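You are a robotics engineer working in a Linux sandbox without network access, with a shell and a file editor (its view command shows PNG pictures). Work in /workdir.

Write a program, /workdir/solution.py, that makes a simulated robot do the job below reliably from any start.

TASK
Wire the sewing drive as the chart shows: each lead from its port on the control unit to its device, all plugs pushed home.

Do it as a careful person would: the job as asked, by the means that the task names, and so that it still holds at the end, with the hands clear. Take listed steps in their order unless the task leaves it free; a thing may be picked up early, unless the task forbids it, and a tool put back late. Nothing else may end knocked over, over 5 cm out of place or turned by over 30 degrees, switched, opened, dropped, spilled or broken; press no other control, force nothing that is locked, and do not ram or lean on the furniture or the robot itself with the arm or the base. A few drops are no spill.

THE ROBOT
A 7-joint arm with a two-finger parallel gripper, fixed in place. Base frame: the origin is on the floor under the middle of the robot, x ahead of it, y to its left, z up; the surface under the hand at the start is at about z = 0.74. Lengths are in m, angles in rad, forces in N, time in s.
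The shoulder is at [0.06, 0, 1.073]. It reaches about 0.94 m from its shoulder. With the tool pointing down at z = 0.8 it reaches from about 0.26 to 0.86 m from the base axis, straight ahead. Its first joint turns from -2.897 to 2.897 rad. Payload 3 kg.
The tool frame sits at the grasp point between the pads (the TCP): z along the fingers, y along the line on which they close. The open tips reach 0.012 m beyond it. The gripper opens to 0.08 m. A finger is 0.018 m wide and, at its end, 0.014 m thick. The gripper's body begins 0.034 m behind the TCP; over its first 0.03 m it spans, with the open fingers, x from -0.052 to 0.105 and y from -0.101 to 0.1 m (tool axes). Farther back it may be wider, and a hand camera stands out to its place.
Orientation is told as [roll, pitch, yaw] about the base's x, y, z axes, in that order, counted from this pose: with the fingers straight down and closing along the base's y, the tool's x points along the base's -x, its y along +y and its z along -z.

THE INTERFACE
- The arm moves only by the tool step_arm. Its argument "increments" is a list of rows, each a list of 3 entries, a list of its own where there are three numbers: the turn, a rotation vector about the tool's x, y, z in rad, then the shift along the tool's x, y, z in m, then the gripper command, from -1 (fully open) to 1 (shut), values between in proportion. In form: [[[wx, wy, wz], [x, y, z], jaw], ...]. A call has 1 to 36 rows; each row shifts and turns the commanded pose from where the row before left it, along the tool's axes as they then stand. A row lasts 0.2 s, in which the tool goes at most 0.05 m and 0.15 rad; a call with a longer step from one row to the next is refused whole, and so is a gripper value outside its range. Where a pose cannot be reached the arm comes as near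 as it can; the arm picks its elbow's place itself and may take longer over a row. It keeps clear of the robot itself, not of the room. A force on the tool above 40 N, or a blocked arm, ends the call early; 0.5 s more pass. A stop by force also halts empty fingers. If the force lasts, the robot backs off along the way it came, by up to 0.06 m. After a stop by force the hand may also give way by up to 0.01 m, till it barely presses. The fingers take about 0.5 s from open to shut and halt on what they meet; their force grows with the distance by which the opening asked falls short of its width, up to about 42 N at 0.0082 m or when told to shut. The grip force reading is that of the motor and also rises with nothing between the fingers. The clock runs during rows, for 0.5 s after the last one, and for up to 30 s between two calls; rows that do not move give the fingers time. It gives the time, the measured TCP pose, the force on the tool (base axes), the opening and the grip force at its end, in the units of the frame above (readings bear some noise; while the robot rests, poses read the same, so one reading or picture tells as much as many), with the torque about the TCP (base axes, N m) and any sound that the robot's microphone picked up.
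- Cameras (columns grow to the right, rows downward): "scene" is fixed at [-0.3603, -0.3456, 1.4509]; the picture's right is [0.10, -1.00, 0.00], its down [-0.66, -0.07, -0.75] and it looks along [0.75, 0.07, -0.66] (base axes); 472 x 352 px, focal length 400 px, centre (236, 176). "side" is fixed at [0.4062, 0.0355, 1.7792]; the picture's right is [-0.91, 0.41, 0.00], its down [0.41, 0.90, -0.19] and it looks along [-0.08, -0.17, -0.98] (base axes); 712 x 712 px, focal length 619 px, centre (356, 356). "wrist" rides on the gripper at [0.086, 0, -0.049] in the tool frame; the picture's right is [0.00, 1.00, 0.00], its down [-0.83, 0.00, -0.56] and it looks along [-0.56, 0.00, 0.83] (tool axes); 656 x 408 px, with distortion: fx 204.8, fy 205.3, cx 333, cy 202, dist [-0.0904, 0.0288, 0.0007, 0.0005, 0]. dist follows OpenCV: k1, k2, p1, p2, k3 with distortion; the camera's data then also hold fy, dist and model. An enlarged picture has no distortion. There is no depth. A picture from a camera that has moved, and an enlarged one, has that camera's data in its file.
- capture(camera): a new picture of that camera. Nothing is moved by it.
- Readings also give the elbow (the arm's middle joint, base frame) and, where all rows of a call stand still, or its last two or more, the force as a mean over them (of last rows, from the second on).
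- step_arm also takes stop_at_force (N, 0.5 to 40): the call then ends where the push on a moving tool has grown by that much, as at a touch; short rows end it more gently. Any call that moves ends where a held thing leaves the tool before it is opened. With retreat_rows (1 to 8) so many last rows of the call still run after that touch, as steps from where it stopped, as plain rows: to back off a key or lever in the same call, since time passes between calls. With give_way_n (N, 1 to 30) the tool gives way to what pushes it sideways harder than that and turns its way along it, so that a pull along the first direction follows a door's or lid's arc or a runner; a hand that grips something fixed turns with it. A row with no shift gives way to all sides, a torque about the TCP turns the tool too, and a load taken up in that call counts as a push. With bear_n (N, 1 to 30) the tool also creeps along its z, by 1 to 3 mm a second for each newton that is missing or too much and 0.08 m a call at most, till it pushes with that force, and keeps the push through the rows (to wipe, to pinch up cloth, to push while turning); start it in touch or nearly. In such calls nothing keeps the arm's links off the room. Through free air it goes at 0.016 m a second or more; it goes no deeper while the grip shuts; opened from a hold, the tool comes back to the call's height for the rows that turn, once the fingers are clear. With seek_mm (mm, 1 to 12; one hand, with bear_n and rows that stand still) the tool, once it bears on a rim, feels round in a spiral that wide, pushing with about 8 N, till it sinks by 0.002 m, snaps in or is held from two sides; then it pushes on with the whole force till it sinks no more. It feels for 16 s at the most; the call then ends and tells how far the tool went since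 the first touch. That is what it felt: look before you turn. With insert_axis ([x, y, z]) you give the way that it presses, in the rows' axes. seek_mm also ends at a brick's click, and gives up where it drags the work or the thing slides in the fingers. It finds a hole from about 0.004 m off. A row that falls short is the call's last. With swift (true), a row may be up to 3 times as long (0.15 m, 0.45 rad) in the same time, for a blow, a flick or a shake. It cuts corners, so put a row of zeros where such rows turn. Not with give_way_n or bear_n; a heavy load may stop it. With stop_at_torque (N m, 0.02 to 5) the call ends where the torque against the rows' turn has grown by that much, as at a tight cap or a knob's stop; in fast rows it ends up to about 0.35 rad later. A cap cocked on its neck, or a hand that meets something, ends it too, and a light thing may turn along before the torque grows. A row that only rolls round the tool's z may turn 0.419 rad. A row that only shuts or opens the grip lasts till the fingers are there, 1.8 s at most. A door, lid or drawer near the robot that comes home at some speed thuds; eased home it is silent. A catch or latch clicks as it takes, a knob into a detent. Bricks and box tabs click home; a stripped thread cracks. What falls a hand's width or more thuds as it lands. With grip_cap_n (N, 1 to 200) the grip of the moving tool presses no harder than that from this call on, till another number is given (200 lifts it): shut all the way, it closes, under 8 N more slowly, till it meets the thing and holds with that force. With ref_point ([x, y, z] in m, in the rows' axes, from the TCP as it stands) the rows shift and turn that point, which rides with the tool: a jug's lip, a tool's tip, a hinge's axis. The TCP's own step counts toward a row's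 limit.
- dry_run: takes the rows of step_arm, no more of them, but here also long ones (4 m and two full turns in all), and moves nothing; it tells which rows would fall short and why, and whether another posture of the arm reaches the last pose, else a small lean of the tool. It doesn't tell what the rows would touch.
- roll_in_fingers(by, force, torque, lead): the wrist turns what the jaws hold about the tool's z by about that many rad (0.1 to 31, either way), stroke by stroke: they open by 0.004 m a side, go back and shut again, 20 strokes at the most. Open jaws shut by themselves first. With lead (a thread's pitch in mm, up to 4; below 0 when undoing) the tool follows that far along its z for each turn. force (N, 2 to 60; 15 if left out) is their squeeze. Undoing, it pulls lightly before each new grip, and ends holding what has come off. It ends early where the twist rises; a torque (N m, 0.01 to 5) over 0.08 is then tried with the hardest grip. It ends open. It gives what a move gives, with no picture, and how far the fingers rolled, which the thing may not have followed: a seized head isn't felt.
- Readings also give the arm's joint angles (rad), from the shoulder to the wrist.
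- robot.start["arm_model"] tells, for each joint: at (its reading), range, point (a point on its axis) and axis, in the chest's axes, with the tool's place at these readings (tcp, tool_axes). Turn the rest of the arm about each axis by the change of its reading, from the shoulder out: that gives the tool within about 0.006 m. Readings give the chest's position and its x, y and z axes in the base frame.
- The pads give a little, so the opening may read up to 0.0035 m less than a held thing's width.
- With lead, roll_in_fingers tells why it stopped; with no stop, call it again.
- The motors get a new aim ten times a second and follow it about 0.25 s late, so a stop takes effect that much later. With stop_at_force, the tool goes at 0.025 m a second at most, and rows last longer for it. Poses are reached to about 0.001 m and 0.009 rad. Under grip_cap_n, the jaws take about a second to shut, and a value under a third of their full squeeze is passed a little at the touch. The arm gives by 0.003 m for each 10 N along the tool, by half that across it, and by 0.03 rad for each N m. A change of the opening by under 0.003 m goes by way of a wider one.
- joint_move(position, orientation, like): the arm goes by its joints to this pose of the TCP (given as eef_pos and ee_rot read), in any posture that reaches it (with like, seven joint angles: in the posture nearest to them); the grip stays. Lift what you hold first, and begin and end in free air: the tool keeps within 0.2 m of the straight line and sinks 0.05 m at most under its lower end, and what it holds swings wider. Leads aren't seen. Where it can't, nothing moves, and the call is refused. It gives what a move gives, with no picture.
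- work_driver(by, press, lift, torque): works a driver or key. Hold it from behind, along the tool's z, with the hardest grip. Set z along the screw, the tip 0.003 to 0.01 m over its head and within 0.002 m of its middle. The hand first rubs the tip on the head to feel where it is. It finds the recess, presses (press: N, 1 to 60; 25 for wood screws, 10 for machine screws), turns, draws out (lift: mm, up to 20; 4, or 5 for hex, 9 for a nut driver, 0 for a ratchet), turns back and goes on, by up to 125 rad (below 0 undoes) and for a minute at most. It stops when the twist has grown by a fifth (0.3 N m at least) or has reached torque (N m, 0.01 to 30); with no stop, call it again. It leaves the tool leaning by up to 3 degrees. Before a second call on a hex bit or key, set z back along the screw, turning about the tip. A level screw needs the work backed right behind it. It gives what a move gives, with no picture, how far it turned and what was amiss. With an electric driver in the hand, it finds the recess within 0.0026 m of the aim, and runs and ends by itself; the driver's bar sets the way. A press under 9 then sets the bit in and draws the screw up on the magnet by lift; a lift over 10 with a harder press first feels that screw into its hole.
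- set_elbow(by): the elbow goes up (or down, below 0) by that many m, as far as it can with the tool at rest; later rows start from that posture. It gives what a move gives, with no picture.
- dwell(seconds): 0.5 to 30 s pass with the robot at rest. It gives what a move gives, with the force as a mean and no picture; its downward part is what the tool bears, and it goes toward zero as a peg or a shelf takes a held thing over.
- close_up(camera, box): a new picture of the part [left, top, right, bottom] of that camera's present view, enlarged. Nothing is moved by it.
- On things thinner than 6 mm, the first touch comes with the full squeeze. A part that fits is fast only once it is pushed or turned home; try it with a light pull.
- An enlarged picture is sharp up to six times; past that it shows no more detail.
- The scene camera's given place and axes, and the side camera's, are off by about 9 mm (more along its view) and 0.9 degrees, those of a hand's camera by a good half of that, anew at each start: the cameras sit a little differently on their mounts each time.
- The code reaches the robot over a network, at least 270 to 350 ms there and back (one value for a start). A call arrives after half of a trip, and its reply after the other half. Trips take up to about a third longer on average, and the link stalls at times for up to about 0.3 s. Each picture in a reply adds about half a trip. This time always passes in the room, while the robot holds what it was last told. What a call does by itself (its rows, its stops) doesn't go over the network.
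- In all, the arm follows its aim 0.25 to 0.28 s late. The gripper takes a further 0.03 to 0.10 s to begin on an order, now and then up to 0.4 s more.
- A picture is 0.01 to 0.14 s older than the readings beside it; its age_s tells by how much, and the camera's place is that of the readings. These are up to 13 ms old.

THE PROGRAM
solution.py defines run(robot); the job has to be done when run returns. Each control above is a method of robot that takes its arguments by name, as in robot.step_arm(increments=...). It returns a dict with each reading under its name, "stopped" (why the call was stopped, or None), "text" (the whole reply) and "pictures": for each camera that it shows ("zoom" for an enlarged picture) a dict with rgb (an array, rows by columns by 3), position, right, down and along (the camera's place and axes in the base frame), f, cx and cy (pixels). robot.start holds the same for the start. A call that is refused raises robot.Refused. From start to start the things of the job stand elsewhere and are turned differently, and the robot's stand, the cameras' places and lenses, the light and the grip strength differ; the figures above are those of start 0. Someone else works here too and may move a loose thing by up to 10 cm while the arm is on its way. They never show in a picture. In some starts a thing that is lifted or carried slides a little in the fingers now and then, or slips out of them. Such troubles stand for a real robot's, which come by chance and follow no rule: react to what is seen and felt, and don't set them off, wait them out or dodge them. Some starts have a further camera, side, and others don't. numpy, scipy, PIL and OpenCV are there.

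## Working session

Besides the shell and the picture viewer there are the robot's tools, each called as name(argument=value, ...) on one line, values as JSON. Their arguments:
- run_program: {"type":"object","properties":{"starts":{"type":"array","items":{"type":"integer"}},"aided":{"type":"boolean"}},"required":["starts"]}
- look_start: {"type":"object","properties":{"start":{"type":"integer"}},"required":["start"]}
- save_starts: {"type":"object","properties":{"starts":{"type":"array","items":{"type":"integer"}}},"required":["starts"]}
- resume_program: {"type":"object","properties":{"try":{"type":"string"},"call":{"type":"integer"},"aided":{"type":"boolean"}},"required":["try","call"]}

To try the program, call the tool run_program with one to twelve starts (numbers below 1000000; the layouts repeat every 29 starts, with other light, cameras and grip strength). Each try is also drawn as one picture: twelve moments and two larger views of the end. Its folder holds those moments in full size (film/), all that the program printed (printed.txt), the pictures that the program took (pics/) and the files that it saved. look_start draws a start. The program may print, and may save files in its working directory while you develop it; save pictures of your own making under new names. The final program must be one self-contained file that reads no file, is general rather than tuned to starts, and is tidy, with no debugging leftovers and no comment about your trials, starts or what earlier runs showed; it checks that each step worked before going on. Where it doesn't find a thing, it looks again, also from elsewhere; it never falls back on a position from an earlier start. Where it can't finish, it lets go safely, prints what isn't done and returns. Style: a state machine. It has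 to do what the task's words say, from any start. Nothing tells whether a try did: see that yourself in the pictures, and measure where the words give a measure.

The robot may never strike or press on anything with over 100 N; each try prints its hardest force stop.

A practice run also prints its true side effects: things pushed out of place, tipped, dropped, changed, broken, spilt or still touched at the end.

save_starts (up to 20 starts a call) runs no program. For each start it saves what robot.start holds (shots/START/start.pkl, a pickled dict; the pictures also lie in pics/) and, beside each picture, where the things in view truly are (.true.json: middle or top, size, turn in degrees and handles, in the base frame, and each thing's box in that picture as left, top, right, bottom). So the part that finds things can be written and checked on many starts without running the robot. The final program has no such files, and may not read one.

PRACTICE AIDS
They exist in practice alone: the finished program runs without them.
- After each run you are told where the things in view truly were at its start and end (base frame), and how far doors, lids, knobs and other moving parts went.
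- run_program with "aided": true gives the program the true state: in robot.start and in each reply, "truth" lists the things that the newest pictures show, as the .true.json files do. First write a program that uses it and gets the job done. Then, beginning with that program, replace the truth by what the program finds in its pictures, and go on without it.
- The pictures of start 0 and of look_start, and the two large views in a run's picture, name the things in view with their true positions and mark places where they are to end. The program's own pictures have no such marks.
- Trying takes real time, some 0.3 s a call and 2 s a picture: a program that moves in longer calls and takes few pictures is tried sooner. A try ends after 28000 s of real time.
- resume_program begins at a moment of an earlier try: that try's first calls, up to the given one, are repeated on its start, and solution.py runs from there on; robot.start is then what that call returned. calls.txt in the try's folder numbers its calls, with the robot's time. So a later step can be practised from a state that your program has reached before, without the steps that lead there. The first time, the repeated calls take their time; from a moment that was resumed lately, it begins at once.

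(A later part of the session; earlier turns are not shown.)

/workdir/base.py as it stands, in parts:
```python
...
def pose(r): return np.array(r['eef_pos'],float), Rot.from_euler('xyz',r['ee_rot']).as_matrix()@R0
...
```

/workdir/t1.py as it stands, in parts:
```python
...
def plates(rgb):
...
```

View /workdir/v/a.jpg

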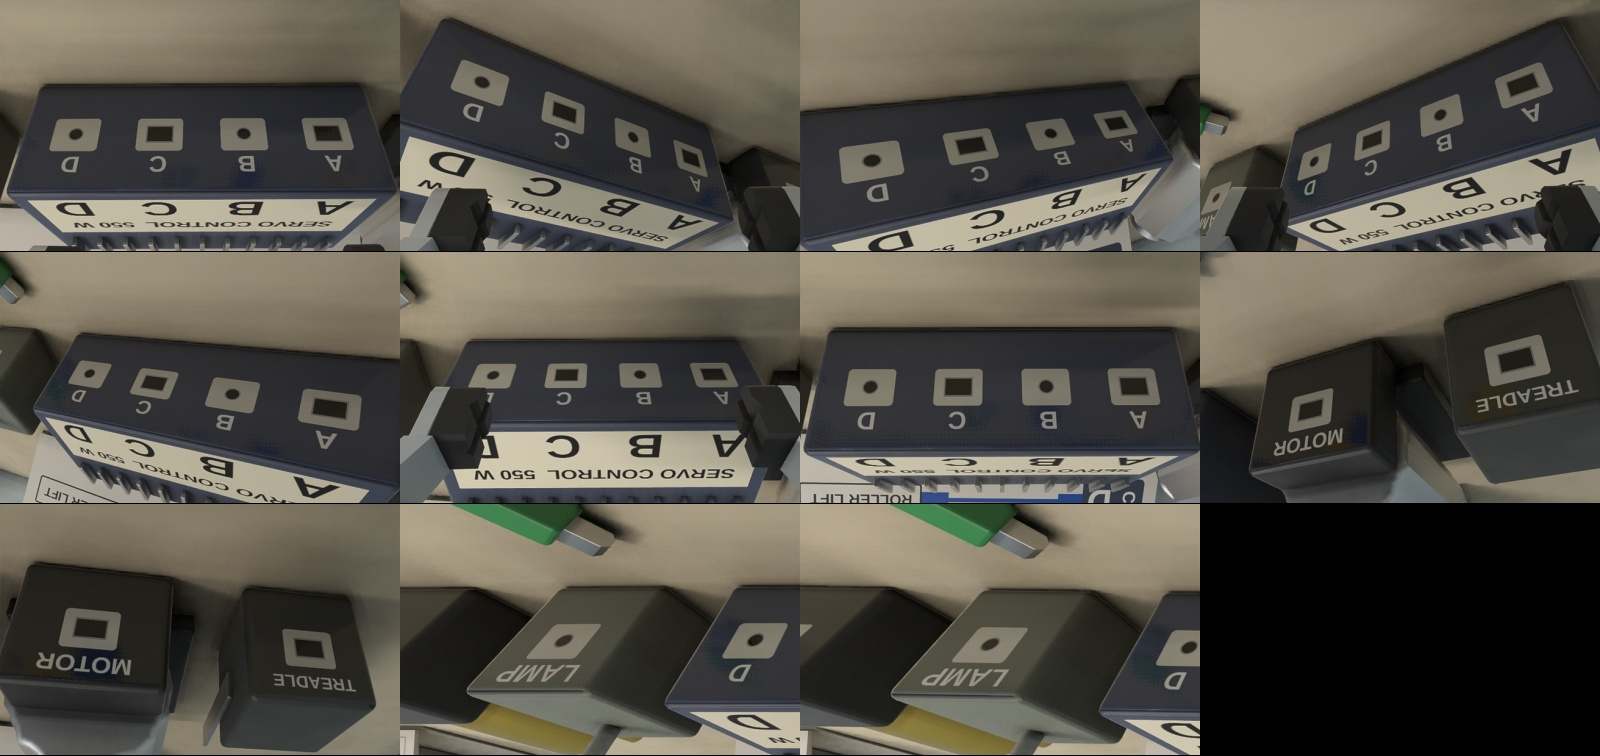

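View /workdir/v/b.jpg

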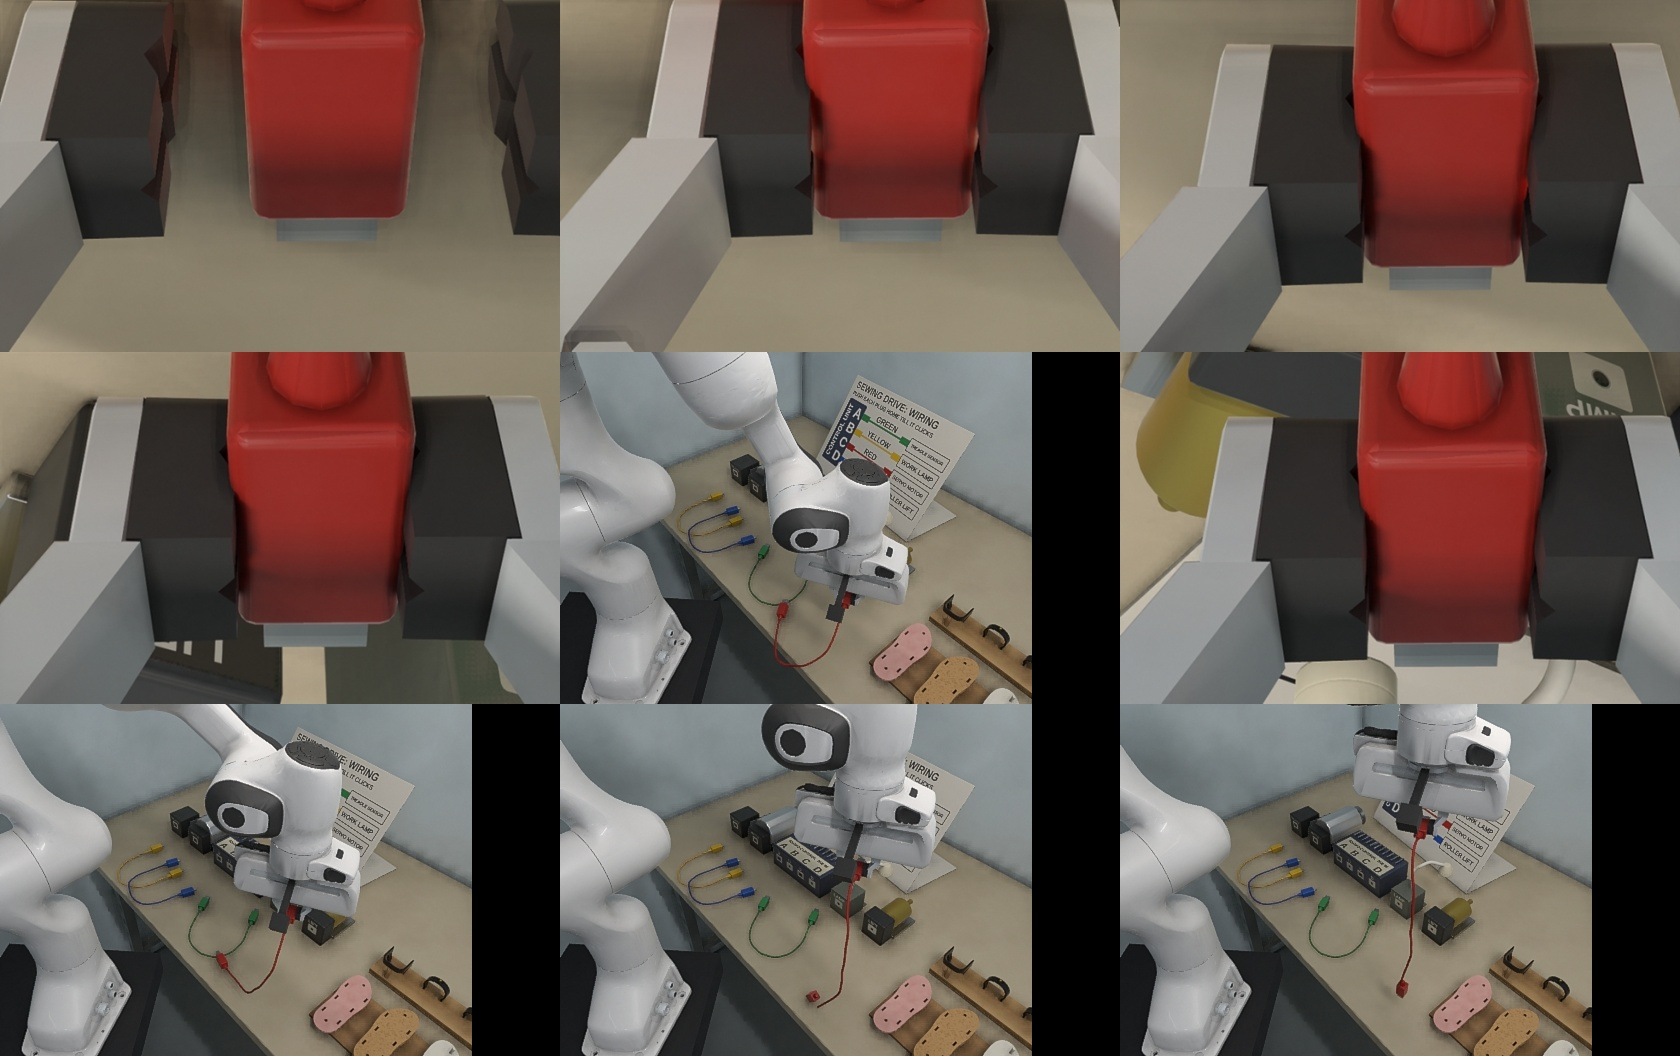

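```bash
cd /workdir; sed -n 1,13p runs/004_start0/printed.txt | cut -c1-250; cat > t2.py <<'E'
import pickle,cv2,numpy as np
from base import *
from scipy.optimize import least_squares
exec(open('t1.py').read().split("n=np.array([1,-1,0])")[0].split("L=pickle")[1].split('\n',1)[1])
L=pickle.load(open('runs/004_start0/log.pkl','rb'))
n=np.array([1,-1,0])/2**.5;l=np.array([1,1,0])/2**.5
X0=np.array([0.487*n+u*l+0.775*Z for u in [.169,.125,.081,.037,.377,.277,-.056,-.161]])
def axes(c):
    M=np.array([c['right'],c['down'],c['along']]).T; U,_,V=np.linalg.svd(M); return U@V
def proj(c,X,cal):
    M=axes(c); p=c['position']+M@cal[:3]; M=M@Rot.from_rotvec(cal[3:6]).as_matrix()
    q=(X-p)@M; return q[...,:2]/q[...,2:]*c['f']*(1+cal[6])+[c['cx']+cal[7],c['cy']+cal[8]]
obs=[]
for name,r,P,last in L[:11]:
    c=P['zoom']; D=[d for d in plates(c['rgb']) if d[1]>600]
    p,R=pose(last); print(np.round(R.T@(c['position']-p),4),np.round(R.T@axes(c),4).ravel(), c['age_s'])
    for i,X in enumerate(X0):
        u=proj(c,X,np.zeros(9))
        for d in D:
            if np.linalg.norm(d[0]-u)<40: obs.append((c,i,d[0]))
def res(x):
    cal=np.r_[x[:6],0,0,0];X=x[6:].reshape(-1,3)
    return np.concatenate([proj(c,X[i],cal)-u for c,i,u in obs]+[(X-X0).ravel()*1])
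s=least_squares(res,np.r_[np.zeros(6),X0.ravel()],loss='soft_l1')
print(len(obs),s.x[:6],np.round(s.fun[:-24],1));X=s.x[6:].reshape(-1,3);print(np.c_[X@n,X@l,X[:,2]].round(4))
cal=np.r_[s.x[:6],0,0,0]
ims=[]
for k,i in [(6,0),(6,1),(0,2),(8,5),(9,6)]:
    c=L[k][2]['zoom']; g=np.arange(-150,150)*1e-4
    G=X[i]-g[None,:,None]*l-g[:,None,None]*Z
    u=proj(c,G,cal).astype(np.float32); ims.append(cv2.remap(c['rgb'],u[...,0],u[...,1],cv2.INTER_CUBIC))
    im=ims[-1].mean(2); print(im[150,::5].astype(int).tolist());print(im[::5,150].astype(int).tolist())
cv2.imwrite('v/a.png',np.hstack(ims)[...,::-1])
E
python3 t2.py
```

```text
go 9 err mm [ 0.2  0.4 -0.4] rot [ 0.      0.0028 -0.0026] F [-0.5, 0.9, -0.1] w 0.08 None [] t 2.9 real 1.2
go 4 err mm [ 0.8 -0.8  0.1] rot [-0.0049 -0.005   0.0004] F [-0.4, -0.7, -0.7] w 0.08 None [] t 5.7 real 1.2
go 5 err mm [-0.3  0.4  0.1] rot [ 0.0069 -0.0006  0.0068] F [-0.7, -0.4, -0.8] w 0.08 None [] t 8.0 real 1.0
go 5 err mm [-0.1  0.1 -0. ] rot [-0.0038  0.001  -0.0037] F [-0.1, -0.1, -0.6] w 0.08 None [] t 10.3 real 1.0
go 8 err mm [-0.1 -0.9 -0.7] rot [0.0044 0.0031 0.    ] F [-0.1, 0.4, 0.1] w 0.08 None [] t 13.2 real 1.2
go 5 err mm [0.2 1.  0.4] rot [-0.0057  0.0011 -0.0025] F [0.2, -0.2, 0.0] w 0.08 None [] t 15.5 real 0.9
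go 7 err mm [ 0.8 -0.7  0.7] rot [-0.0014 -0.0042  0.0012] F [-0.5, 0.2, -0.5] w 0.08 None [] t 18.2 real 1.0
go 6 err mm [-0.1  0.3 -0.6] rot [0.0014 0.0014 0.0034] F [0.5, 0.2, -0.3] w 0.08 None [] t 20.7 real 0.9
go 7 err mm [-1.6 -1.  -0.6] rot [-0.0015 -0.0096  0.0019] F [0.7, 0.8, -1.2] w 0.08 None [] t 23.7 real 1.4
go 7 err mm [5.8 9.6 1.2] rot [-0.0213 -0.0157 -0.2424] F [0.5, -0.2, -0.1] w 0.08 None [] t 26.1 real 1.2
go 11 err mm [198.6 201.2   2.7] rot [-0.0162  0.0027  0.3817] F [-0.7, 0.5, 0.1] w 0.08 None [] t 28.2 real 1.4
go 8 err mm [207.6 212.8   2.3] rot [-0.0267 -0.0054 -0.3919] F [0.1, -0.3, 0.8] w 0.08 None [] t 29.7 real 1.1
go 10 err mm [-1.  -1.1 -0.5] rot [ 0.0019 -0.0006 -0.0037] F [-0.2, 0.4, -0.4] w 0.08 None [] t 36.4 real 3.9
[ 0.0863  0.001  -0.0489] [-8.000e-04 -8.279e-01 -5.609e-01  1.000e+00 -1.200e-03  4.000e-04
 -1.000e-03 -5.609e-01  8.279e-01] 0.046
[ 0.0858  0.0012 -0.0488] [-3.800e-03 -8.267e-01 -5.627e-01  1.000e+00 -3.400e-03 -1.800e-03
 -4.000e-04 -5.627e-01  8.267e-01] 0.052
[ 0.086   0.0006 -0.0486] [ 1.300e-03 -8.280e-01 -5.607e-01  1.000e+00  5.000e-04  1.600e-03
 -1.000e-03 -5.607e-01  8.280e-01] 0.048
[ 0.0867  0.0004 -0.0489] [ 1.200e-03 -8.265e-01 -5.629e-01  1.000e+00 -5.000e-04  2.900e-03
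 -2.600e-03 -5.629e-01  8.265e-01] 0.046
[ 0.0864  0.     -0.0496] [-6.000e-04 -8.281e-01 -5.606e-01  1.000e+00 -2.000e-03  1.900e-03
 -2.800e-03 -5.606e-01  8.281e-01] 0.029
[ 0.0862  0.0004 -0.0486] [-1.700e-03 -8.268e-01 -5.624e-01  1.000e+00 -1.300e-03 -1.100e-03
  2.000e-04 -5.624e-01  8.268e-01] 0.026
[ 0.0864  0.0005 -0.0492] [-1.600e-03 -8.281e-01 -5.606e-01  1.000e+00 -1.500e-03 -7.000e-04
 -3.000e-04 -5.606e-01  8.281e-01] 0.033
[ 0.0862  0.0008 -0.0495] [-0.0027 -0.8287 -0.5597  1.     -0.0052  0.0029 -0.0053 -0.5597  0.8287] 0.044
[ 0.086   0.0009 -0.0488] [-1.500e-03 -8.269e-01 -5.623e-01  1.000e+00 -1.000e-03 -1.300e-03
  5.000e-04 -5.624e-01  8.269e-01] 0.031
[ 0.0865  0.001  -0.0489] [-6.000e-04 -8.281e-01 -5.606e-01  1.000e+00  6.000e-04 -2.100e-03
  2.100e-03 -5.606e-01  8.281e-01] 0.037
[ 0.0861  0.0008 -0.0488] [-1.900e-03 -8.276e-01 -5.613e-01  1.000e+00 -1.500e-03 -1.200e-03
  1.000e-04 -5.613e-01  8.276e-01] 0.041
33 [-0.00333824 -0.00127124 -0.00870668 -0.00582608  0.0006732   0.0046514 ] [ 0.5 -0.2  0.3 -0.2  0.1 -0.1 -0.2 -0.1 -0.4 -0.6 -0.2 -0.2  0.   0.
  0.3  0.1 -0.2 -0.6 -0.3 -0.4 -0.2 -0.2  0.1 -0.1 -0.2  0.6 -0.2  0.4
 -0.1  0.2 -0.3  0.1 -0.6  0.5 -0.5  0.3 -0.3  0.1 -0.5 -0.1  0.7  0.3
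  0.6  0.3  0.4  0.3 -0.2  0.4  0.6 -0.3  0.3 -0.3  0.1 -0.3 -0.1 -0.3
  0.   0.1 -0.1 -0.3  0.  -0.1 -0.   0.3  0.5  0.1]
[[ 0.4908  0.1669  0.7756]
 [ 0.4907  0.1227  0.7756]
 [ 0.4906  0.0785  0.7756]
 [ 0.4904  0.0344  0.7756]
 [ 0.4907  0.3757  0.776 ]
 [ 0.4902  0.2757  0.7761]
 [ 0.487  -0.056   0.775 ]
 [ 0.487  -0.161   0.775 ]]
[48, 48, 47, 49, 47, 44, 68, 114, 107, 109, 109, 108, 108, 109, 110, 107, 85, 41, 29, 30, 31, 30, 30, 31, 31, 30, 29, 30, 30, 30, 31, 30, 31, 31, 31, 29, 31, 30, 31, 30, 30, 31, 24, 70, 87, 116, 113, 113, 112, 112, 112, 112, 113, 114, 118, 57, 49, 49, 49, 50]
[40, 45, 44, 45, 48, 46, 46, 46, 46, 41, 73, 112, 108, 108, 108, 107, 108, 108, 109, 111, 90, 81, 33, 31, 30, 30, 29, 29, 29, 30, 31, 31, 31, 29, 30, 32, 30, 30, 31, 30, 87, 85, 109, 103, 103, 102, 102, 102, 102, 103, 108, 52, 42, 44, 45, 45, 41, 40, 40, 43]
[49, 49, 49, 48, 51, 45, 92, 119, 116, 115, 115, 115, 115, 116, 116, 115, 115, 116, 116, 117, 116, 117, 96, 75, 29, 30, 29, 31, 32, 31, 30, 29, 31, 30, 30, 30, 34, 92, 104, 118, 116, 116, 114, 117, 116, 116, 116, 118, 116, 116, 116, 116, 116, 116, 118, 45, 50, 51, 52, 51]
[30, 111, 130, 136, 50, 40, 40, 42, 40, 40, 62, 121, 112, 115, 114, 113, 112, 115, 116, 117, 116, 116, 118, 93, 64, 26, 31, 31, 30, 31, 30, 31, 31, 31, 31, 31, 29, 51, 87, 107, 112, 111, 109, 109, 110, 108, 109, 107, 107, 106, 112, 49, 43, 42, 43, 43, 42, 43, 43, 44]
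[51, 51, 50, 49, 49, 47, 112, 121, 118, 118, 119, 117, 118, 119, 118, 119, 98, 47, 27, 29, 30, 30, 31, 31, 30, 30, 30, 30, 31, 30, 30, 31, 31, 30, 30, 30, 30, 29, 30, 31, 31, 29, 29, 70, 91, 117, 118, 118, 118, 117, 117, 115, 117, 119, 113, 45, 50, 49, 51, 51]
[49, 48, 141, 139, 137, 50, 48, 51, 51, 50, 50, 111, 119, 117, 118, 118, 118, 119, 118, 119, 116, 97, 68, 26, 32, 32, 32, 32, 32, 31, 30, 31, 31, 32, 29, 29, 30, 29, 30, 25, 49, 92, 105, 113, 113, 114, 113, 112, 112, 111, 125, 76, 42, 50, 49, 48, 49, 49, 49, 49]
[34, 34, 32, 32, 33, 29, 107, 102, 105, 106, 106, 105, 106, 105, 105, 99, 85, 32, 27, 26, 26, 28, 26, 26, 27, 27, 26, 26, 27, 26, 26, 28, 27, 27, 27, 26, 27, 26, 27, 27, 27, 26, 23, 74, 84, 105, 104, 104, 104, 104, 104, 104, 104, 107, 56, 32, 32, 33, 33, 34]
[125, 124, 129, 69, 17, 21, 25, 23, 22, 22, 18, 82, 105, 103, 103, 101, 103, 103, 104, 104, 106, 80, 81, 24, 27, 27, 25, 27, 26, 26, 26, 26, 26, 27, 26, 27, 27, 26, 27, 24, 33, 84, 85, 101, 97, 99, 98, 97, 97, 96, 100, 79, 30, 31, 32, 32, 31, 32, 31, 32]
[71, 70, 71, 67, 109, 124, 120, 121, 120, 120, 121, 121, 122, 121, 121, 121, 121, 121, 119, 120, 120, 121, 102, 94, 54, 42, 43, 45, 44, 44, 45, 41, 45, 55, 89, 109, 122, 124, 122, 122, 122, 122, 123, 122, 122, 122, 122, 122, 122, 123, 123, 117, 72, 73, 74, 74, 74, 74, 74, 74]
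[68, 72, 73, 74, 73, 71, 117, 124, 122, 123, 123, 123, 124, 122, 123, 124, 124, 126, 110, 97, 51, 44, 44, 45, 44, 44, 45, 45, 45, 44, 45, 39, 74, 104, 121, 120, 117, 117, 119, 117, 116, 117, 117, 116, 119, 106, 70, 71, 71, 71, 70, 70, 71, 70, 69, 71, 71, 69, 70, 69]
```

View /workdir/v/a.png

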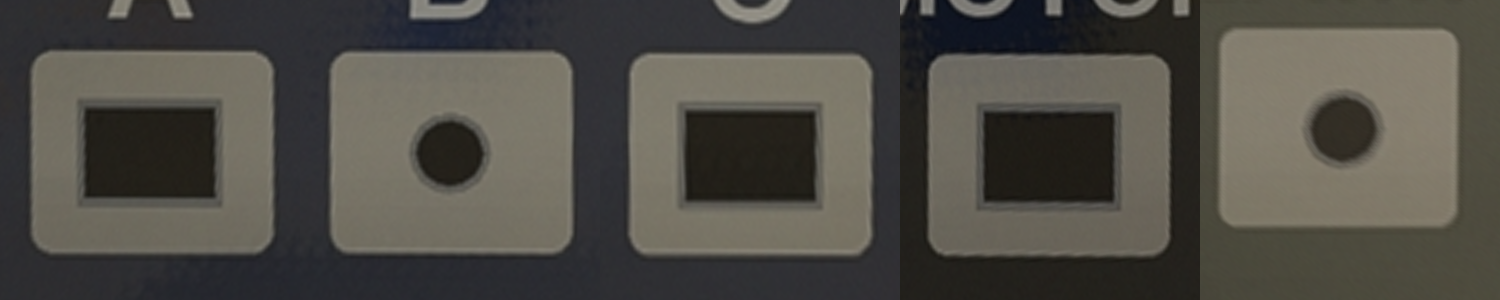

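```bash
cd /workdir; sed -n 15,24p runs/004_start0/calls.txt; python3 -c "
import pickle
L=pickle.load(open('runs/004_start0/log.pkl','rb'))
for k in (0,5,6,7): print(L[k][3]['joint angles'],L[k][3]['elbow'])
for k in (8,9,10): print(L[k][3]['text'],'\n',list(L[k][3]),'\n')
import numpy as np
from base import *
for i in range(0,29,3):
    s=pickle.load(open(f'shots/{i}/start.pkl','rb')); c=s['pictures']['wrist'];p,R=pose(s)
    print(np.round(R.T@(c['position']-p),4),np.round(R.T@c['along'],4),np.round(R.T@c['right'],4),c['f'],c['fy'],c['cx'],c['cy'],c['dist'],c['rgb'].shape, s['joint angles'])
"
```

```text
15 21.0 s close_up
16 23.7 s step_arm
17 24.0 s close_up
18 26.1 s step_arm
19 26.5 s close_up
20 28.2 s step_arm
21 28.6 s close_up
22 29.7 s step_arm
23 30.1 s close_up
24 36.4 s step_arm
[-2.044, -0.756, 1.761, 2.714, 1.82, 0.496, -1.059] [0.2334, 0.1671, 1.2906]
[-2.162, -0.641, 1.656, 2.616, 0.963, 0.85, -0.531] [0.2355, 0.118, 1.3228]
[-2.063, -0.737, 1.829, 2.709, 2.34, 0.405, -1.504] [0.2403, 0.1632, 1.2941]
[-2.752, -0.611, 2.744, 1.871, 2.85, -0.581, -1.648] [0.2966, 0.0619, 1.2888]
time: 26.1
eef_pos: [0.5425, -0.0877, 0.8605]
ee_rot: [-0.012, -0.424, -0.623]
force: [0.5, -0.2, -0.1]
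ft_torque: [-0.02, -0.01, 0.02]
width: 0.08
grasp_force: 0.1
joint angles: [-2.878, -0.421, 2.878, 2.122, 2.613, -0.321, -1.997]
elbow: [0.2614, 0.0323, 1.3304]
out of reach, approached as far as the arm can: row 6 (row 6: joint 1, 5 at its end (1 is at the shoulder); short by 0.005 m and 0.122 rad)
joints allow a turn about the tool's z of: [4.189, -1.396]
chest position: [-0.0001, -0.0, 1.073]
chest axes: [[1.0, 0.0, 0.0], [0.0, 1.0, 0.0], [0.0, 0.0, 1.0]] 
 ['stopped', 'text', 'time', 'eef_pos', 'ee_rot', 'force', 'ft_torque', 'width', 'grasp_force', 'joint angles', 'elbow', 'out of reach, approached as far as the arm can', "joints allow a turn about the tool's z of", 'chest position', 'chest axes', 'truth'] 

time: 28.2
eef_pos: [0.4494, -0.182, 0.862]
ee_rot: [-0.012, -0.412, -0.799]
force: [-0.7, 0.5, 0.1]
ft_torque: [0.04, 0.02, -0.02]
width: 0.08
grasp_force: 0.1
joint angles: [-2.869, -0.302, 2.595, 2.332, 2.798, -0.218, -2.244]
elbow: [0.2274, 0.0035, 1.3548]
out of reach, approached as far as the arm can: row 4 (row 4: joint 1, 5 at its end (1 is at the shoulder); short by 0.02 m and 0.035 rad)
joints allow a turn about the tool's z of: [4.363, -1.745]
chest position: [-0.0001, -0.0001, 1.073]
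chest axes: [[1.0, -0.0001, -0.0001], [0.0001, 1.0, 0.0], [0.0001, 0.0, 1.0]] 
 ['stopped', 'text', 'time', 'eef_pos', 'ee_rot', 'force', 'ft_torque', 'width', 'grasp_force', 'joint angles', 'elbow', 'out of reach, approached as far as the arm can', "joints allow a turn about the tool's z of", 'chest position', 'chest axes', 'truth'] 

time: 29.7
eef_pos: [0.4352, -0.1935, 0.8616]
ee_rot: [-0.021, -0.419, -0.769]
force: [0.1, -0.3, 0.8]
ft_torque: [-0.02, -0.03, 0.0]
width: 0.08
grasp_force: 0.1
joint angles: [-2.878, -0.278, 2.567, 2.372, 2.777, -0.187, -2.288]
elbow: [0.2196, -0.0015, 1.359]
out of reach, approached as far as the arm can: row 1 (row 1: joint 1, 5 at its end (1 is at the shoulder); short by 0.021 m and 0.035 rad)
joints allow a turn about the tool's z of: [4.363, -2.618]
chest position: [-0.0002, -0.0, 1.073]
chest axes: [[1.0, 0.0, 0.0], [0.0, 1.0, 0.0], [0.0, 0.0, 1.0]] 
 ['stopped', 'text', 'time', 'eef_pos', 'ee_rot', 'force', 'ft_torque', 'width', 'grasp_force', 'joint angles', 'elbow', 'out of reach, approached as far as the arm can', "joints allow a turn about the tool's z of", 'chest position', 'chest axes', 'truth'] 

[ 0.0856  0.0007 -0.0487] [-5.625e-01  2.000e-04  8.269e-01] [-6.e-04  1.e+00 -6.e-04] 204.8 205.3 333.0 202.0 [-0.0904  0.0288  0.0007  0.0005  0.    ] (408, 656, 3) [-1.274, -0.134, -0.049, 2.236, -0.007, 1.038, -1.318]
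[ 0.0858 -0.0006 -0.0488] [-5.621e-01 -4.000e-04  8.271e-01] [-7.e-04  1.e+00  1.e-04] 204.8 205.3 333.0 202.0 [-0.0904  0.0288  0.0007  0.0005  0.    ] (408, 656, 3) [1.243, -0.051, 0.021, 2.21, 0.002, 0.983, 1.262]
[ 0.0856  0.0004 -0.0488] [-5.623e-01  2.000e-04  8.269e-01] [5.e-04 1.e+00 0.e+00] 204.8 205.3 333.0 202.0 [-0.0904  0.0288  0.0007  0.0005  0.    ] (408, 656, 3) [0.897, -0.049, 0.009, 2.204, 0.0, 0.986, 0.906]
[ 0.0855  0.0003 -0.0486] [-5.623e-01  4.000e-04  8.269e-01] [ 0.e+00  1.e+00 -4.e-04] 204.8 205.3 333.0 202.0 [-0.0904  0.0288  0.0007  0.0005  0.    ] (408, 656, 3) [0.492, -0.319, 0.026, 2.478, 0.01, 0.983, 0.511]
[ 0.086  -0.0008 -0.0489] [-0.5632  0.0018  0.8263] [ 4.0e-04  1.0e+00 -1.9e-03] 204.8 205.3 333.0 202.0 [-0.0904  0.0288  0.0007  0.0005  0.    ] (408, 656, 3) [1.257, -0.525, 0.246, 2.52, 0.134, 1.136, 1.412]
[ 0.086  -0.0007 -0.0488] [-5.634e-01 -5.000e-04  8.263e-01] [7.0e-04 1.0e+00 1.1e-03] 204.8 205.3 333.0 202.0 [-0.0904  0.0288  0.0007  0.0005  0.    ] (408, 656, 3) [-0.063, -0.723, -0.164, 2.766, -0.122, 1.094, -0.131]
[ 0.0852  0.0004 -0.0489] [-0.5629 -0.0015  0.8266] [-0.001  1.     0.001] 204.8 205.3 333.0 202.0 [-0.0904  0.0288  0.0007  0.0005  0.    ] (408, 656, 3) [1.346, -0.475, 0.087, 2.697, 0.051, 0.92, 1.393]
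[ 0.0859 -0.0006 -0.0488] [-5.623e-01 -7.000e-04  8.269e-01] [-6.e-04  1.e+00  4.e-04] 204.8 205.3 333.0 202.0 [-0.0904  0.0288  0.0007  0.0005  0.    ] (408, 656, 3) [-0.063, -0.421, -0.48, 2.48, -0.22, 1.049, -0.396]
[ 0.0857  0.0005 -0.0486] [-0.5629 -0.001   0.8265] [7.0e-04 1.0e+00 1.6e-03] 204.8 205.3 333.0 202.0 [-0.0904  0.0288  0.0007  0.0005  0.    ] (408, 656, 3) [-0.016, -0.229, -0.222, 2.21, -0.054, 1.154, -0.211]
[ 0.0867  0.     -0.0486] [-5.627e-01  4.000e-04  8.267e-01] [ 7.e-04  1.e+00 -1.e-04] 204.8 205.3 333.0 202.0 [-0.0904  0.0288  0.0007  0.0005  0.    ] (408, 656, 3) [1.339, -0.527, 0.459, 2.546, 0.253, 1.089, 1.621]
```

```bash
cd /workdir; mkdir -p src; python3 - <<'E'
import pickle,numpy as np
from base import *
P=[];Al=[]
for i in range(29):
    s=pickle.load(open(f'shots/{i}/start.pkl','rb')); c=s['pictures']['wrist'];p,R=pose(s)
    P.append(R.T@(c['position']-p));Al.append(R.T@c['along'])
print(np.mean(P,0),np.std(P,0),np.mean(Al,0))
E
cat > src/a_geometry.py <<'E'
import itertools

import cv2
import numpy as np
from scipy import ndimage
from scipy.optimize import least_squares
from scipy.spatial.transform import Rotation

# ---------------------------------------------------------------- the job

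# The wiring chart: colour of the lead -> (port on the control unit, device).
CHART = {"green": ("A", "treadle"), "yellow": ("B", "lamp"),
         "red": ("C", "motor"), "blue": ("D", "lift")}
PORTS = ("A", "B", "C", "D")
ROW = ("treadle", "motor") + PORTS + ("lamp", "lift")   # sockets from left to right
FLAT_LEADS = ("green", "red")                           # flat tips; the others are round

# Sizes of the parts (m).
NOMINAL_TABLE_Z = 0.74
SOCKET_HEIGHT = 0.036
PORT_PITCH = 0.044
PLATE_HALF = np.array([0.012, 0.010])

# The wrist camera's nominal place and axes (right, down, along) in the tool frame.
MOUNT_P = np.array([0.0859, 0.0, -0.0488])
MOUNT_R = np.array([[0.0, -0.8267, -0.5626], [1.0, 0.0, 0.0], [0.0, -0.5626, 0.8267]])

UP = np.array([0.0, 0.0, 1.0])
POINTING_DOWN = np.diag([-1.0, 1.0, -1.0])


class Trouble(Exception):
    """A step did not work."""


# ---------------------------------------------------------------- geometry

def turn(vector):
    return Rotation.from_rotvec(vector).as_matrix()


def turn_vector(matrix):
    return Rotation.from_matrix(matrix).as_rotvec()


def attitude(yaw, pitch=0.0, roll=0.0):
    """Axes (ahead, left, up) of a thing heading along yaw, its nose raised by pitch."""
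    return Rotation.from_euler("ZYX", [yaw, -pitch, roll]).as_matrix()


def tool_axes(yaw, pitch=0.0, roll=0.0):
    """Tool axes with the camera behind, the fingers leaning ahead by pitch."""
    return attitude(yaw, 0.0, roll) @ attitude(0.0, pitch) @ POINTING_DOWN


def heading(yaw):
    return np.array([np.cos(yaw), np.sin(yaw), 0.0])


def bearing(vector):
    return float(np.arctan2(vector[1], vector[0]))


def wrap(angle):
    return (angle + np.pi) % (2 * np.pi) - np.pi


def norm(vector, axis=-1):
    return np.linalg.norm(vector, axis=axis)


class View:
    """A picture without distortion, with the camera's pose corrected by the calibration."""

    def __init__(self, picture, correction=np.zeros(6)):
        self.rgb = np.asarray(picture["rgb"])
        self.f = float(picture["f"])
        self.centre = np.array([picture["cx"], picture["cy"]]) - 0.5
        self.given_p = np.array(picture["position"], float)
        given = np.array([picture["right"], picture["down"], picture["along"]], float).T
        self.given_axes = Rotation.from_matrix(given).as_matrix()
        self.correct(correction)

    def correct(self, correction):
        self.p = self.given_p + self.given_axes @ correction[:3]
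        self.axes = self.given_axes @ turn(correction[3:6])

    def tool_pose(self):
        axes = self.given_axes @ MOUNT_R.T
        return self.given_p - axes @ MOUNT_P, axes

    def project(self, points):
        local = (points - self.p) @ self.axes
        return local[..., :2] / np.maximum(local[..., 2:], 1e-4) * self.f + self.centre

    def rays(self, pixels):
        flat = (np.asarray(pixels, float) - self.centre) / self.f
        return flat @ self.axes[:, :2].T + self.axes[:, 2]

    def on_level(self, pixels, z):
        rays = self.rays(pixels)
        return self.p + rays * ((z - self.p[2]) / np.minimum(rays[..., 2:], -1e-3))

    def shows(self, pixels, margin=0):
        size = np.array(self.rgb.shape[1::-1])
        return np.all((pixels >= margin) & (pixels <= size - 1 - margin), axis=-1)


def sample(image, pixels):
    """Bilinear samples of an image at a two-dimensional array of pixels."""
    pixels = pixels.astype(np.float32)
    return cv2.remap(image, pixels[..., 0], pixels[..., 1], cv2.INTER_LINEAR,
                     borderMode=cv2.BORDER_REPLICATE)


def peak(profile):
    """Place of a profile's maximum, finer than its samples."""
    k = int(np.clip(np.argmax(profile), 1, len(profile) - 2))
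    before, top, after = profile[k - 1:k + 2]
    curve = before - 2 * top + after
    return k + (np.clip(0.5 * (before - after) / curve, -1, 1) if curve < 0 else 0.0)

E
cat > src/b_arm.py <<'E'

# ---------------------------------------------------------------- the arm

class Arm:
    """Cartesian moves, the gripper and the wrist camera."""

    def __init__(self, robot):
        self.robot = robot
        self.jaw = -1.0
        self.correction = np.zeros(6)
        self.lens = robot.start["pictures"]["wrist"]
        self._read(robot.start)

    def _read(self, reply):
        self.reply = reply
        self.p = np.array(reply["eef_pos"], float)
        self.axes = Rotation.from_euler("xyz", reply["ee_rot"]).as_matrix() @ POINTING_DOWN
        self.joints = np.array(reply["joint angles"], float)
        self.force = np.array(reply["force"], float)
        self.width = float(reply["width"])
        return reply

    def _rows(self, poses, step, turn_step):
        rows, p, axes = [], self.p, self.axes
        for next_p, next_axes in poses:
            spin = turn_vector(axes.T @ next_axes)
            count = max(1, int(np.ceil(max(norm(next_p - p) / step, norm(spin) / turn_step))))
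            for _ in range(count):
                rows.append([(spin / count).tolist(), (axes.T @ (next_p - p) / count).tolist(), self.jaw])
                axes = axes @ turn(spin / count)
            p = next_p
        return rows

    def send(self, rows, **options):
        return self._read(self.robot.step_arm(increments=rows, **options))

    def follow(self, poses, step=0.04, turn_step=0.12, **options):
        """Go through the poses on straight lines. True if the last one was reached."""
        rows = self._rows(poses, step, turn_step)
        for first in range(0, len(rows), 36):
            reply = self.send(rows[first:first + 36], **options)
            if reply["stopped"] or "out of reach" in reply["text"]:
                break
        p, axes = poses[-1]
        return (not reply["stopped"] and norm(self.p - p) < 0.005
                and norm(turn_vector(self.axes.T @ axes)) < 0.04)

    def go(self, p, axes=None, **options):
        return self.follow([(p, self.axes if axes is None else axes)], **options)

    def take_posture(self, p, axes):
        """Joint move, in free air, to the posture with the elbow up."""
        around = bearing(p)
        twist = wrap(around - bearing(-axes[:, 0]) + 0.8) - 0.8
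        angles = Rotation.from_matrix(axes @ POINTING_DOWN).as_euler("xyz")
        try:
            self._read(self.robot.joint_move(position=p.tolist(), orientation=angles.tolist(),
                                             like=[around, -0.3, 0.0, 2.5, 0.0, 0.95, twist]))
        except self.robot.Refused:
            return False
        return norm(self.p - p) < 0.01

    def set_opening(self, width, **options):
        self.jaw = float(np.clip(1.0 - width / 0.04, -1.0, 1.0))
        return self.send([[[0, 0, 0], [0, 0, 0], self.jaw]] * 2, **options)

    def look(self, points):
        """An enlarged wrist picture that frames these points."""
        camera_axes = self.axes @ MOUNT_R
        camera_p = self.p + self.axes @ MOUNT_P + camera_axes @ self.correction[:3]
        local = (np.reshape(points, (-1, 3)) - camera_p) @ camera_axes @ turn(self.correction[3:])
        flat = local[:, :2] / np.maximum(local[:, 2:], 0.01)
        r2 = np.minimum(np.sum(flat ** 2, axis=1, keepdims=True), 4.0)
        k1, k2 = self.lens["dist"][:2]
        pixels = flat * (1 + k1 * r2 + k2 * r2 ** 2) * self.lens["f"] + [self.lens["cx"], self.lens["cy"]]
        size = np.array(self.lens["rgb"].shape[1::-1], float)
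        pixels = np.clip(pixels, 0, size)
        half = size / 2 * np.clip(np.max(np.ptp(pixels, axis=0) / size), 1 / 6, 1.0)
        middle = np.clip((pixels.min(0) + pixels.max(0)) / 2, half, size - half)
        box = np.r_[middle - half, middle + half].round().astype(int).tolist()
        view = View(self.robot.close_up(camera="wrist", box=box)["pictures"]["zoom"], self.correction)
        self.p, self.axes = view.tool_pose()
        return view

E
cat > src/c_sockets.py <<'E'

# ---------------------------------------------------------------- seeing the sockets

class Socket:
    """The middle of a socket's plate and the heading along which a plug goes in."""

    def __init__(self, p, yaw):
        self.p, self.yaw = np.array(p, float), float(yaw)

    def on_face(self, across, up):
        left = heading(self.yaw + np.pi / 2)
        return self.p + np.asarray(across)[..., None] * left + np.asarray(up)[..., None] * UP

    def corners(self, scale=1.0):
        signs = np.array([[-1, -1], [1, -1], [1, 1], [-1, 1]])
        return self.on_face(*(signs * PLATE_HALF * scale).T)


def find_plates(view, z):
    """Places, at height z, of light four-sided plates with a dark hole in the middle."""
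    grey = cv2.GaussianBlur(view.rgb.astype(np.float32).mean(2), (0, 0), 0.6)
    places = []
    for level in np.geomspace(20, 245, 30):
        contours, tree = cv2.findContours((grey > level).astype(np.uint8), cv2.RETR_CCOMP,
                                          cv2.CHAIN_APPROX_NONE)
        for hole, links in zip(contours, [] if tree is None else tree[0]):
            if links[3] < 0:
                continue
            rim = contours[links[3]]
            outer, inner = cv2.moments(rim), cv2.moments(hole)
            area = outer["m00"]
            if area < 50 or not 0.03 < inner["m00"] / area < 0.45:
                continue
            middle = np.array([outer["m10"], outer["m01"]]) / area
            hole_middle = np.array([inner["m10"], inner["m01"]]) / inner["m00"]
            if (norm(middle - hole_middle) > 0.09 * np.sqrt(area)
                    or area < 0.88 * cv2.contourArea(cv2.convexHull(rim))):
                continue
            place = view.on_level(middle, z)
            ray = view.rays(middle)
            depth = (place - view.p) @ view.axes[:, 2]
            size = np.sqrt(area / norm(ray[:2])) * depth / view.f
            if 0.0145 < size < 0.026 and all(norm(place - other) > 0.01 for other in places):
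                places.append(place)
    return places


def find_row(plates):
    """The eight sockets among plates, told by the four evenly spaced ports in their middle."""
    plates = np.reshape(plates, (-1, 3))
    for left, right in itertools.permutations(plates, 2):
        along = (left - right) / norm(left - right)
        yaw = bearing(along) - np.pi / 2
        if abs(norm(left - right) / (3 * PORT_PITCH) - 1) > 0.1 or heading(yaw) @ left < 0:
            continue
        ports = np.linspace(left, right, 4)
        if norm(plates[:, None] - ports).min(0).max() > 0.005:
            continue
        offset = (plates - ports.mean(0)) @ along
        in_line = np.abs((plates - left) @ heading(yaw)) < 0.04
        order = np.argsort(-offset)
        on_left = [plates[k] for k in order if in_line[k] and 0.1 < offset[k] < 0.45]
        on_right = [plates[k] for k in order if in_line[k] and -0.45 < offset[k] < -0.1]
        if len(on_left) == 2 and len(on_right) == 2:
            return {name: Socket(p, yaw) for name, p in zip(ROW, on_left + list(ports) + on_right)}
    return None


def measure_plate(view, socket, reach):
    """Pixels of a plate's corners, sought within reach of where they are expected, or None."""
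    cell = 1e-4
    half = (PLATE_HALF / cell).round().astype(int)
    margin = 15
    extent = half + margin + int(reach / cell)
    across, up = np.meshgrid(*(np.arange(-e, e + 1) * cell for e in extent))
    grey = view.rgb.astype(np.float32).mean(2)
    patch = np.log(sample(grey, view.project(socket.on_face(across, up))) + 10)
    pattern = np.zeros(2 * (half[::-1] + margin) + 1, np.float32)
    pattern[margin:-margin, margin:-margin] = 1
    x, y = half + margin
    pattern[y - 35:y + 36, x - 40:x + 41] = 0
    _, match, _, corner = cv2.minMaxLoc(cv2.matchTemplate(patch, pattern, cv2.TM_CCOEFF_NORMED))
    if match < 0.5:
        return None
    middle = np.array(corner) + half + margin
    patch = cv2.GaussianBlur(np.exp(patch), (0, 0), 2)
    lines = {}
    for axis, side in itertools.product((0, 1), (-1, 1)):
        slope = -side * np.gradient(patch, axis=1 - axis)
        slope = slope if axis == 0 else slope.T
        places = middle[1 - axis] + np.arange(-half[1 - axis] + 25, half[1 - axis] - 24, 5)
        first = middle[axis] + side * half[axis] - margin
        edge = np.array([first + peak(slope[k, first:first + 2 * margin + 1]) for k in places])
        line = np.polyfit(places, edge, 1)
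        if np.std(edge - np.polyval(line, places)) > 1.2:
            return None
        lines[axis, side] = line
    found = []
    for sx, sy in ((-1, -1), (1, -1), (1, 1), (-1, 1)):
        (a, b), (c, d) = lines[0, sx], lines[1, sy]
        x = (a * d + b) / (1 - a * c)
        found.append([x, c * x + d])
    pixels = view.project(socket.on_face(*((np.array(found) - extent) * cell).T))
    return pixels if view.shows(pixels, 2).all() else None


def adjust(sightings, sockets, correction):
    """Fit the camera's correction and the sockets to (view, socket name, corner pixels) triples.

    Returns the correction, the sockets and each sighting's misfit in pixels."""
    devices = [name for name in ROW if name not in PORTS]
    unit = np.mean([sockets[name].p for name in PORTS], axis=0)
    guess = np.r_[correction, unit, sockets["A"].yaw,
                  np.concatenate([np.r_[sockets[name].p[:2], sockets[name].yaw] for name in devices])]
    spread = np.r_[[0.01] * 3, [0.02] * 3, [0.03, 0.03, 0.03, 0.2], [0.03, 0.03, 0.2] * len(devices)]

    def unpack(x):
        control = Socket(x[6:9], x[9])
        found = {name: Socket(control.on_face((1.5 - k) * PORT_PITCH, 0.0), x[9])
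                 for k, name in enumerate(PORTS)}
        for name, (px, py, yaw) in zip(devices, x[10:].reshape(-1, 3)):
            found[name] = Socket([px, py, x[8]], yaw)
        return found

    def misfit(x):
        corners = {name: socket.corners() for name, socket in unpack(x).items()}
        for view in {view for view, _, _ in sightings}:
            view.correct(x[:6])
        errors = [(view.project(corners[name]) - pixels).ravel() for view, name, pixels in sightings]
        return np.concatenate(errors + [0.3 * (x - guess) / spread])

    x = least_squares(misfit, guess, x_scale=spread, loss="soft_l1", f_scale=0.7).x
    errors = misfit(x)[:8 * len(sightings)].reshape(-1, 8)
    return x[:6], unpack(x), np.sqrt(np.mean(errors ** 2, axis=1))


def guess_direction(picture):
    """Bearing of the green and blue things that a fixed camera shows within the arm's reach."""
    view = View(picture)
    logs = np.log(cv2.GaussianBlur(view.rgb, (0, 0), 0.8).astype(np.float32) + 8)
    r, g, b = np.moveaxis(logs - np.median(logs - logs.mean(2, keepdims=True), axis=(0, 1)), 2, 0)
    rows, columns = np.nonzero((g - np.maximum(r, b) > 0.25) | ((b - r > 0.7) & (b - g > 0.3)))
    places = view.on_level(np.c_[columns, rows], NOMINAL_TABLE_Z)
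    places = places[norm(places[:, :2]) < 0.7]
    return bearing(np.median(places, axis=0)) if len(places) > 10 else 0.0

E
cat > src/z_dev1.py <<'E'

import pickle, time
class Spy:
    def __init__(s, robot):
        s._r = robot; s.start = robot.start; s.Refused = robot.Refused; s.n = 0; s.truth=None
    def __getattr__(s, name):
        fn = getattr(s._r, name)
        def call(**kw):
            r = fn(**kw); s.n += 1
            if 'truth' in r and r.get('pictures'): s.truth = r['truth']
            if 'eef_pos' in r:
                extra = [l for l in r['text'].split('\n') if l.split(':')[0] not in ('time','eef_pos','ee_rot','force','ft_torque','width','grasp_force','joint angles','elbow',"joints allow a turn about the tool's z of",'chest position','chest axes')]
                print('   #%d %s t=%s p=%s q=%s F=%s w=%s %s %s' % (s.n, name, r['time'], r['eef_pos'], np.round(r['joint angles'],2).tolist(), r['force'], r['width'], r['stopped'] or '', extra or ''))
            return r
        return call
def run(robot):
    robot = Spy(robot)
    arm = Arm(robot)
    yaw = guess_direction(robot.start['pictures']['scene']); print('dir', yaw)
    arm.take_posture(0.40*heading(yaw)+0.98*UP, tool_axes(yaw))
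    z = NOMINAL_TABLE_Z + SOCKET_HEIGHT
    plates = []
    for side in (0, 0.25, -0.25):
        c = 0.5*heading(yaw) + side*heading(yaw+np.pi/2) + z*UP
        v = arm.look([c + a*heading(yaw) + b*heading(yaw+np.pi/2) for a in (-.1,.1) for b in (-.15,.15)])
        plates += [p for p in find_plates(v, z) if all(norm(p-o) > 0.01 for o in plates)]
    print(np.round(plates,3))
    sockets = find_row(plates)
    if sockets is None: return
    views = []
    def visit(names, az, el, d, pitch, roll):
        X = np.mean([sockets[n].p for n in names], 0); y = sockets['A'].yaw + az
        R = tool_axes(y, pitch, roll)
        arm.go(X - d*attitude(y, -el)[:,0] - R@MOUNT_P, R)
        views.append((arm.look([sockets[n].corners(1.8) for n in names]), names))
    for spec in [(0,.72,.17,.2,0),(.45,.8,.17,.15,.3),(.2,.9,.15,-.05,-.25),(-.45,.8,.17,.15,-.3),(-.2,.9,.15,-.05,.25)]:
        visit(PORTS, *spec)
    for names in (ROW[:2], ROW[-2:]):
        for az in (.25,-.25): visit(names, az, .75, .15, .15, 0)
    for reach in (0.012, 0.003):
        S = [(v, n, measure_plate(v, sockets[n], reach)) for v, names in views for n in names]
        print([n for v,n,p in S if p is None])
        S = [s for s in S if s[2] is not None]
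        arm.correction, sockets, err = adjust(S, sockets, arm.correction)
        print(arm.correction.round(4), err.round(2))
    for n,s in sockets.items(): print(n, s.p.round(4), round(s.yaw,4))
    C = np.mean([sockets[n].p for n in PORTS],0); yaw = sockets['A'].yaw; C[2] -= SOCKET_HEIGHT
    n_, l_ = heading(yaw), heading(yaw+np.pi/2)
    truth = {}
    for u in (-0.24, 0, 0.24):
        arm.go(C - 0.11*n_ + u*l_ + 0.21*UP, tool_axes(yaw, -0.2))
        arm.look([C + a*n_ + (u+b)*l_ for a in (-.32,.02) for b in (-.2,.2)])
        for t in robot.truth or []: truth[t['name'], tuple(t['centre'])] = t
    pickle.dump(dict(cal=arm.correction, sockets={n:(s.p,s.yaw) for n,s in sockets.items()}, truth=list(truth.values())), open('log.pkl','wb'))
E
cat src/a_geometry.py src/b_arm.py src/c_sockets.py > lib.py; cat lib.py src/z_dev1.py > solution.py
python3 - <<'E'
import pickle,numpy as np,json
from lib import *
for i in range(29):
    s=pickle.load(open(f'shots/{i}/start.pkl','rb'))
    print(i,round(np.degrees(guess_direction(s['pictures']['scene']))),end='; ')
E
```

```text
[ 8.59275862e-02  1.37172046e-05 -4.87827208e-02] [0.0003685  0.00054304 0.00016621] [-5.62365517e-01 -6.39517413e-05  8.26910343e-01]
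0 -28; 1 33; 2 40; 3 39; 4 48; 5 34; 6 40; 7 26; 8 -52; 9 47; 10 -44; 11 65; 12 43; 13 39; 14 33; 15 39; 16 53; 17 36; 18 31; 19 36; 20 42; 21 -35; 22 41; 23 35; 24 -48; 25 -46; 26 41; 27 49; 28 44; 
```

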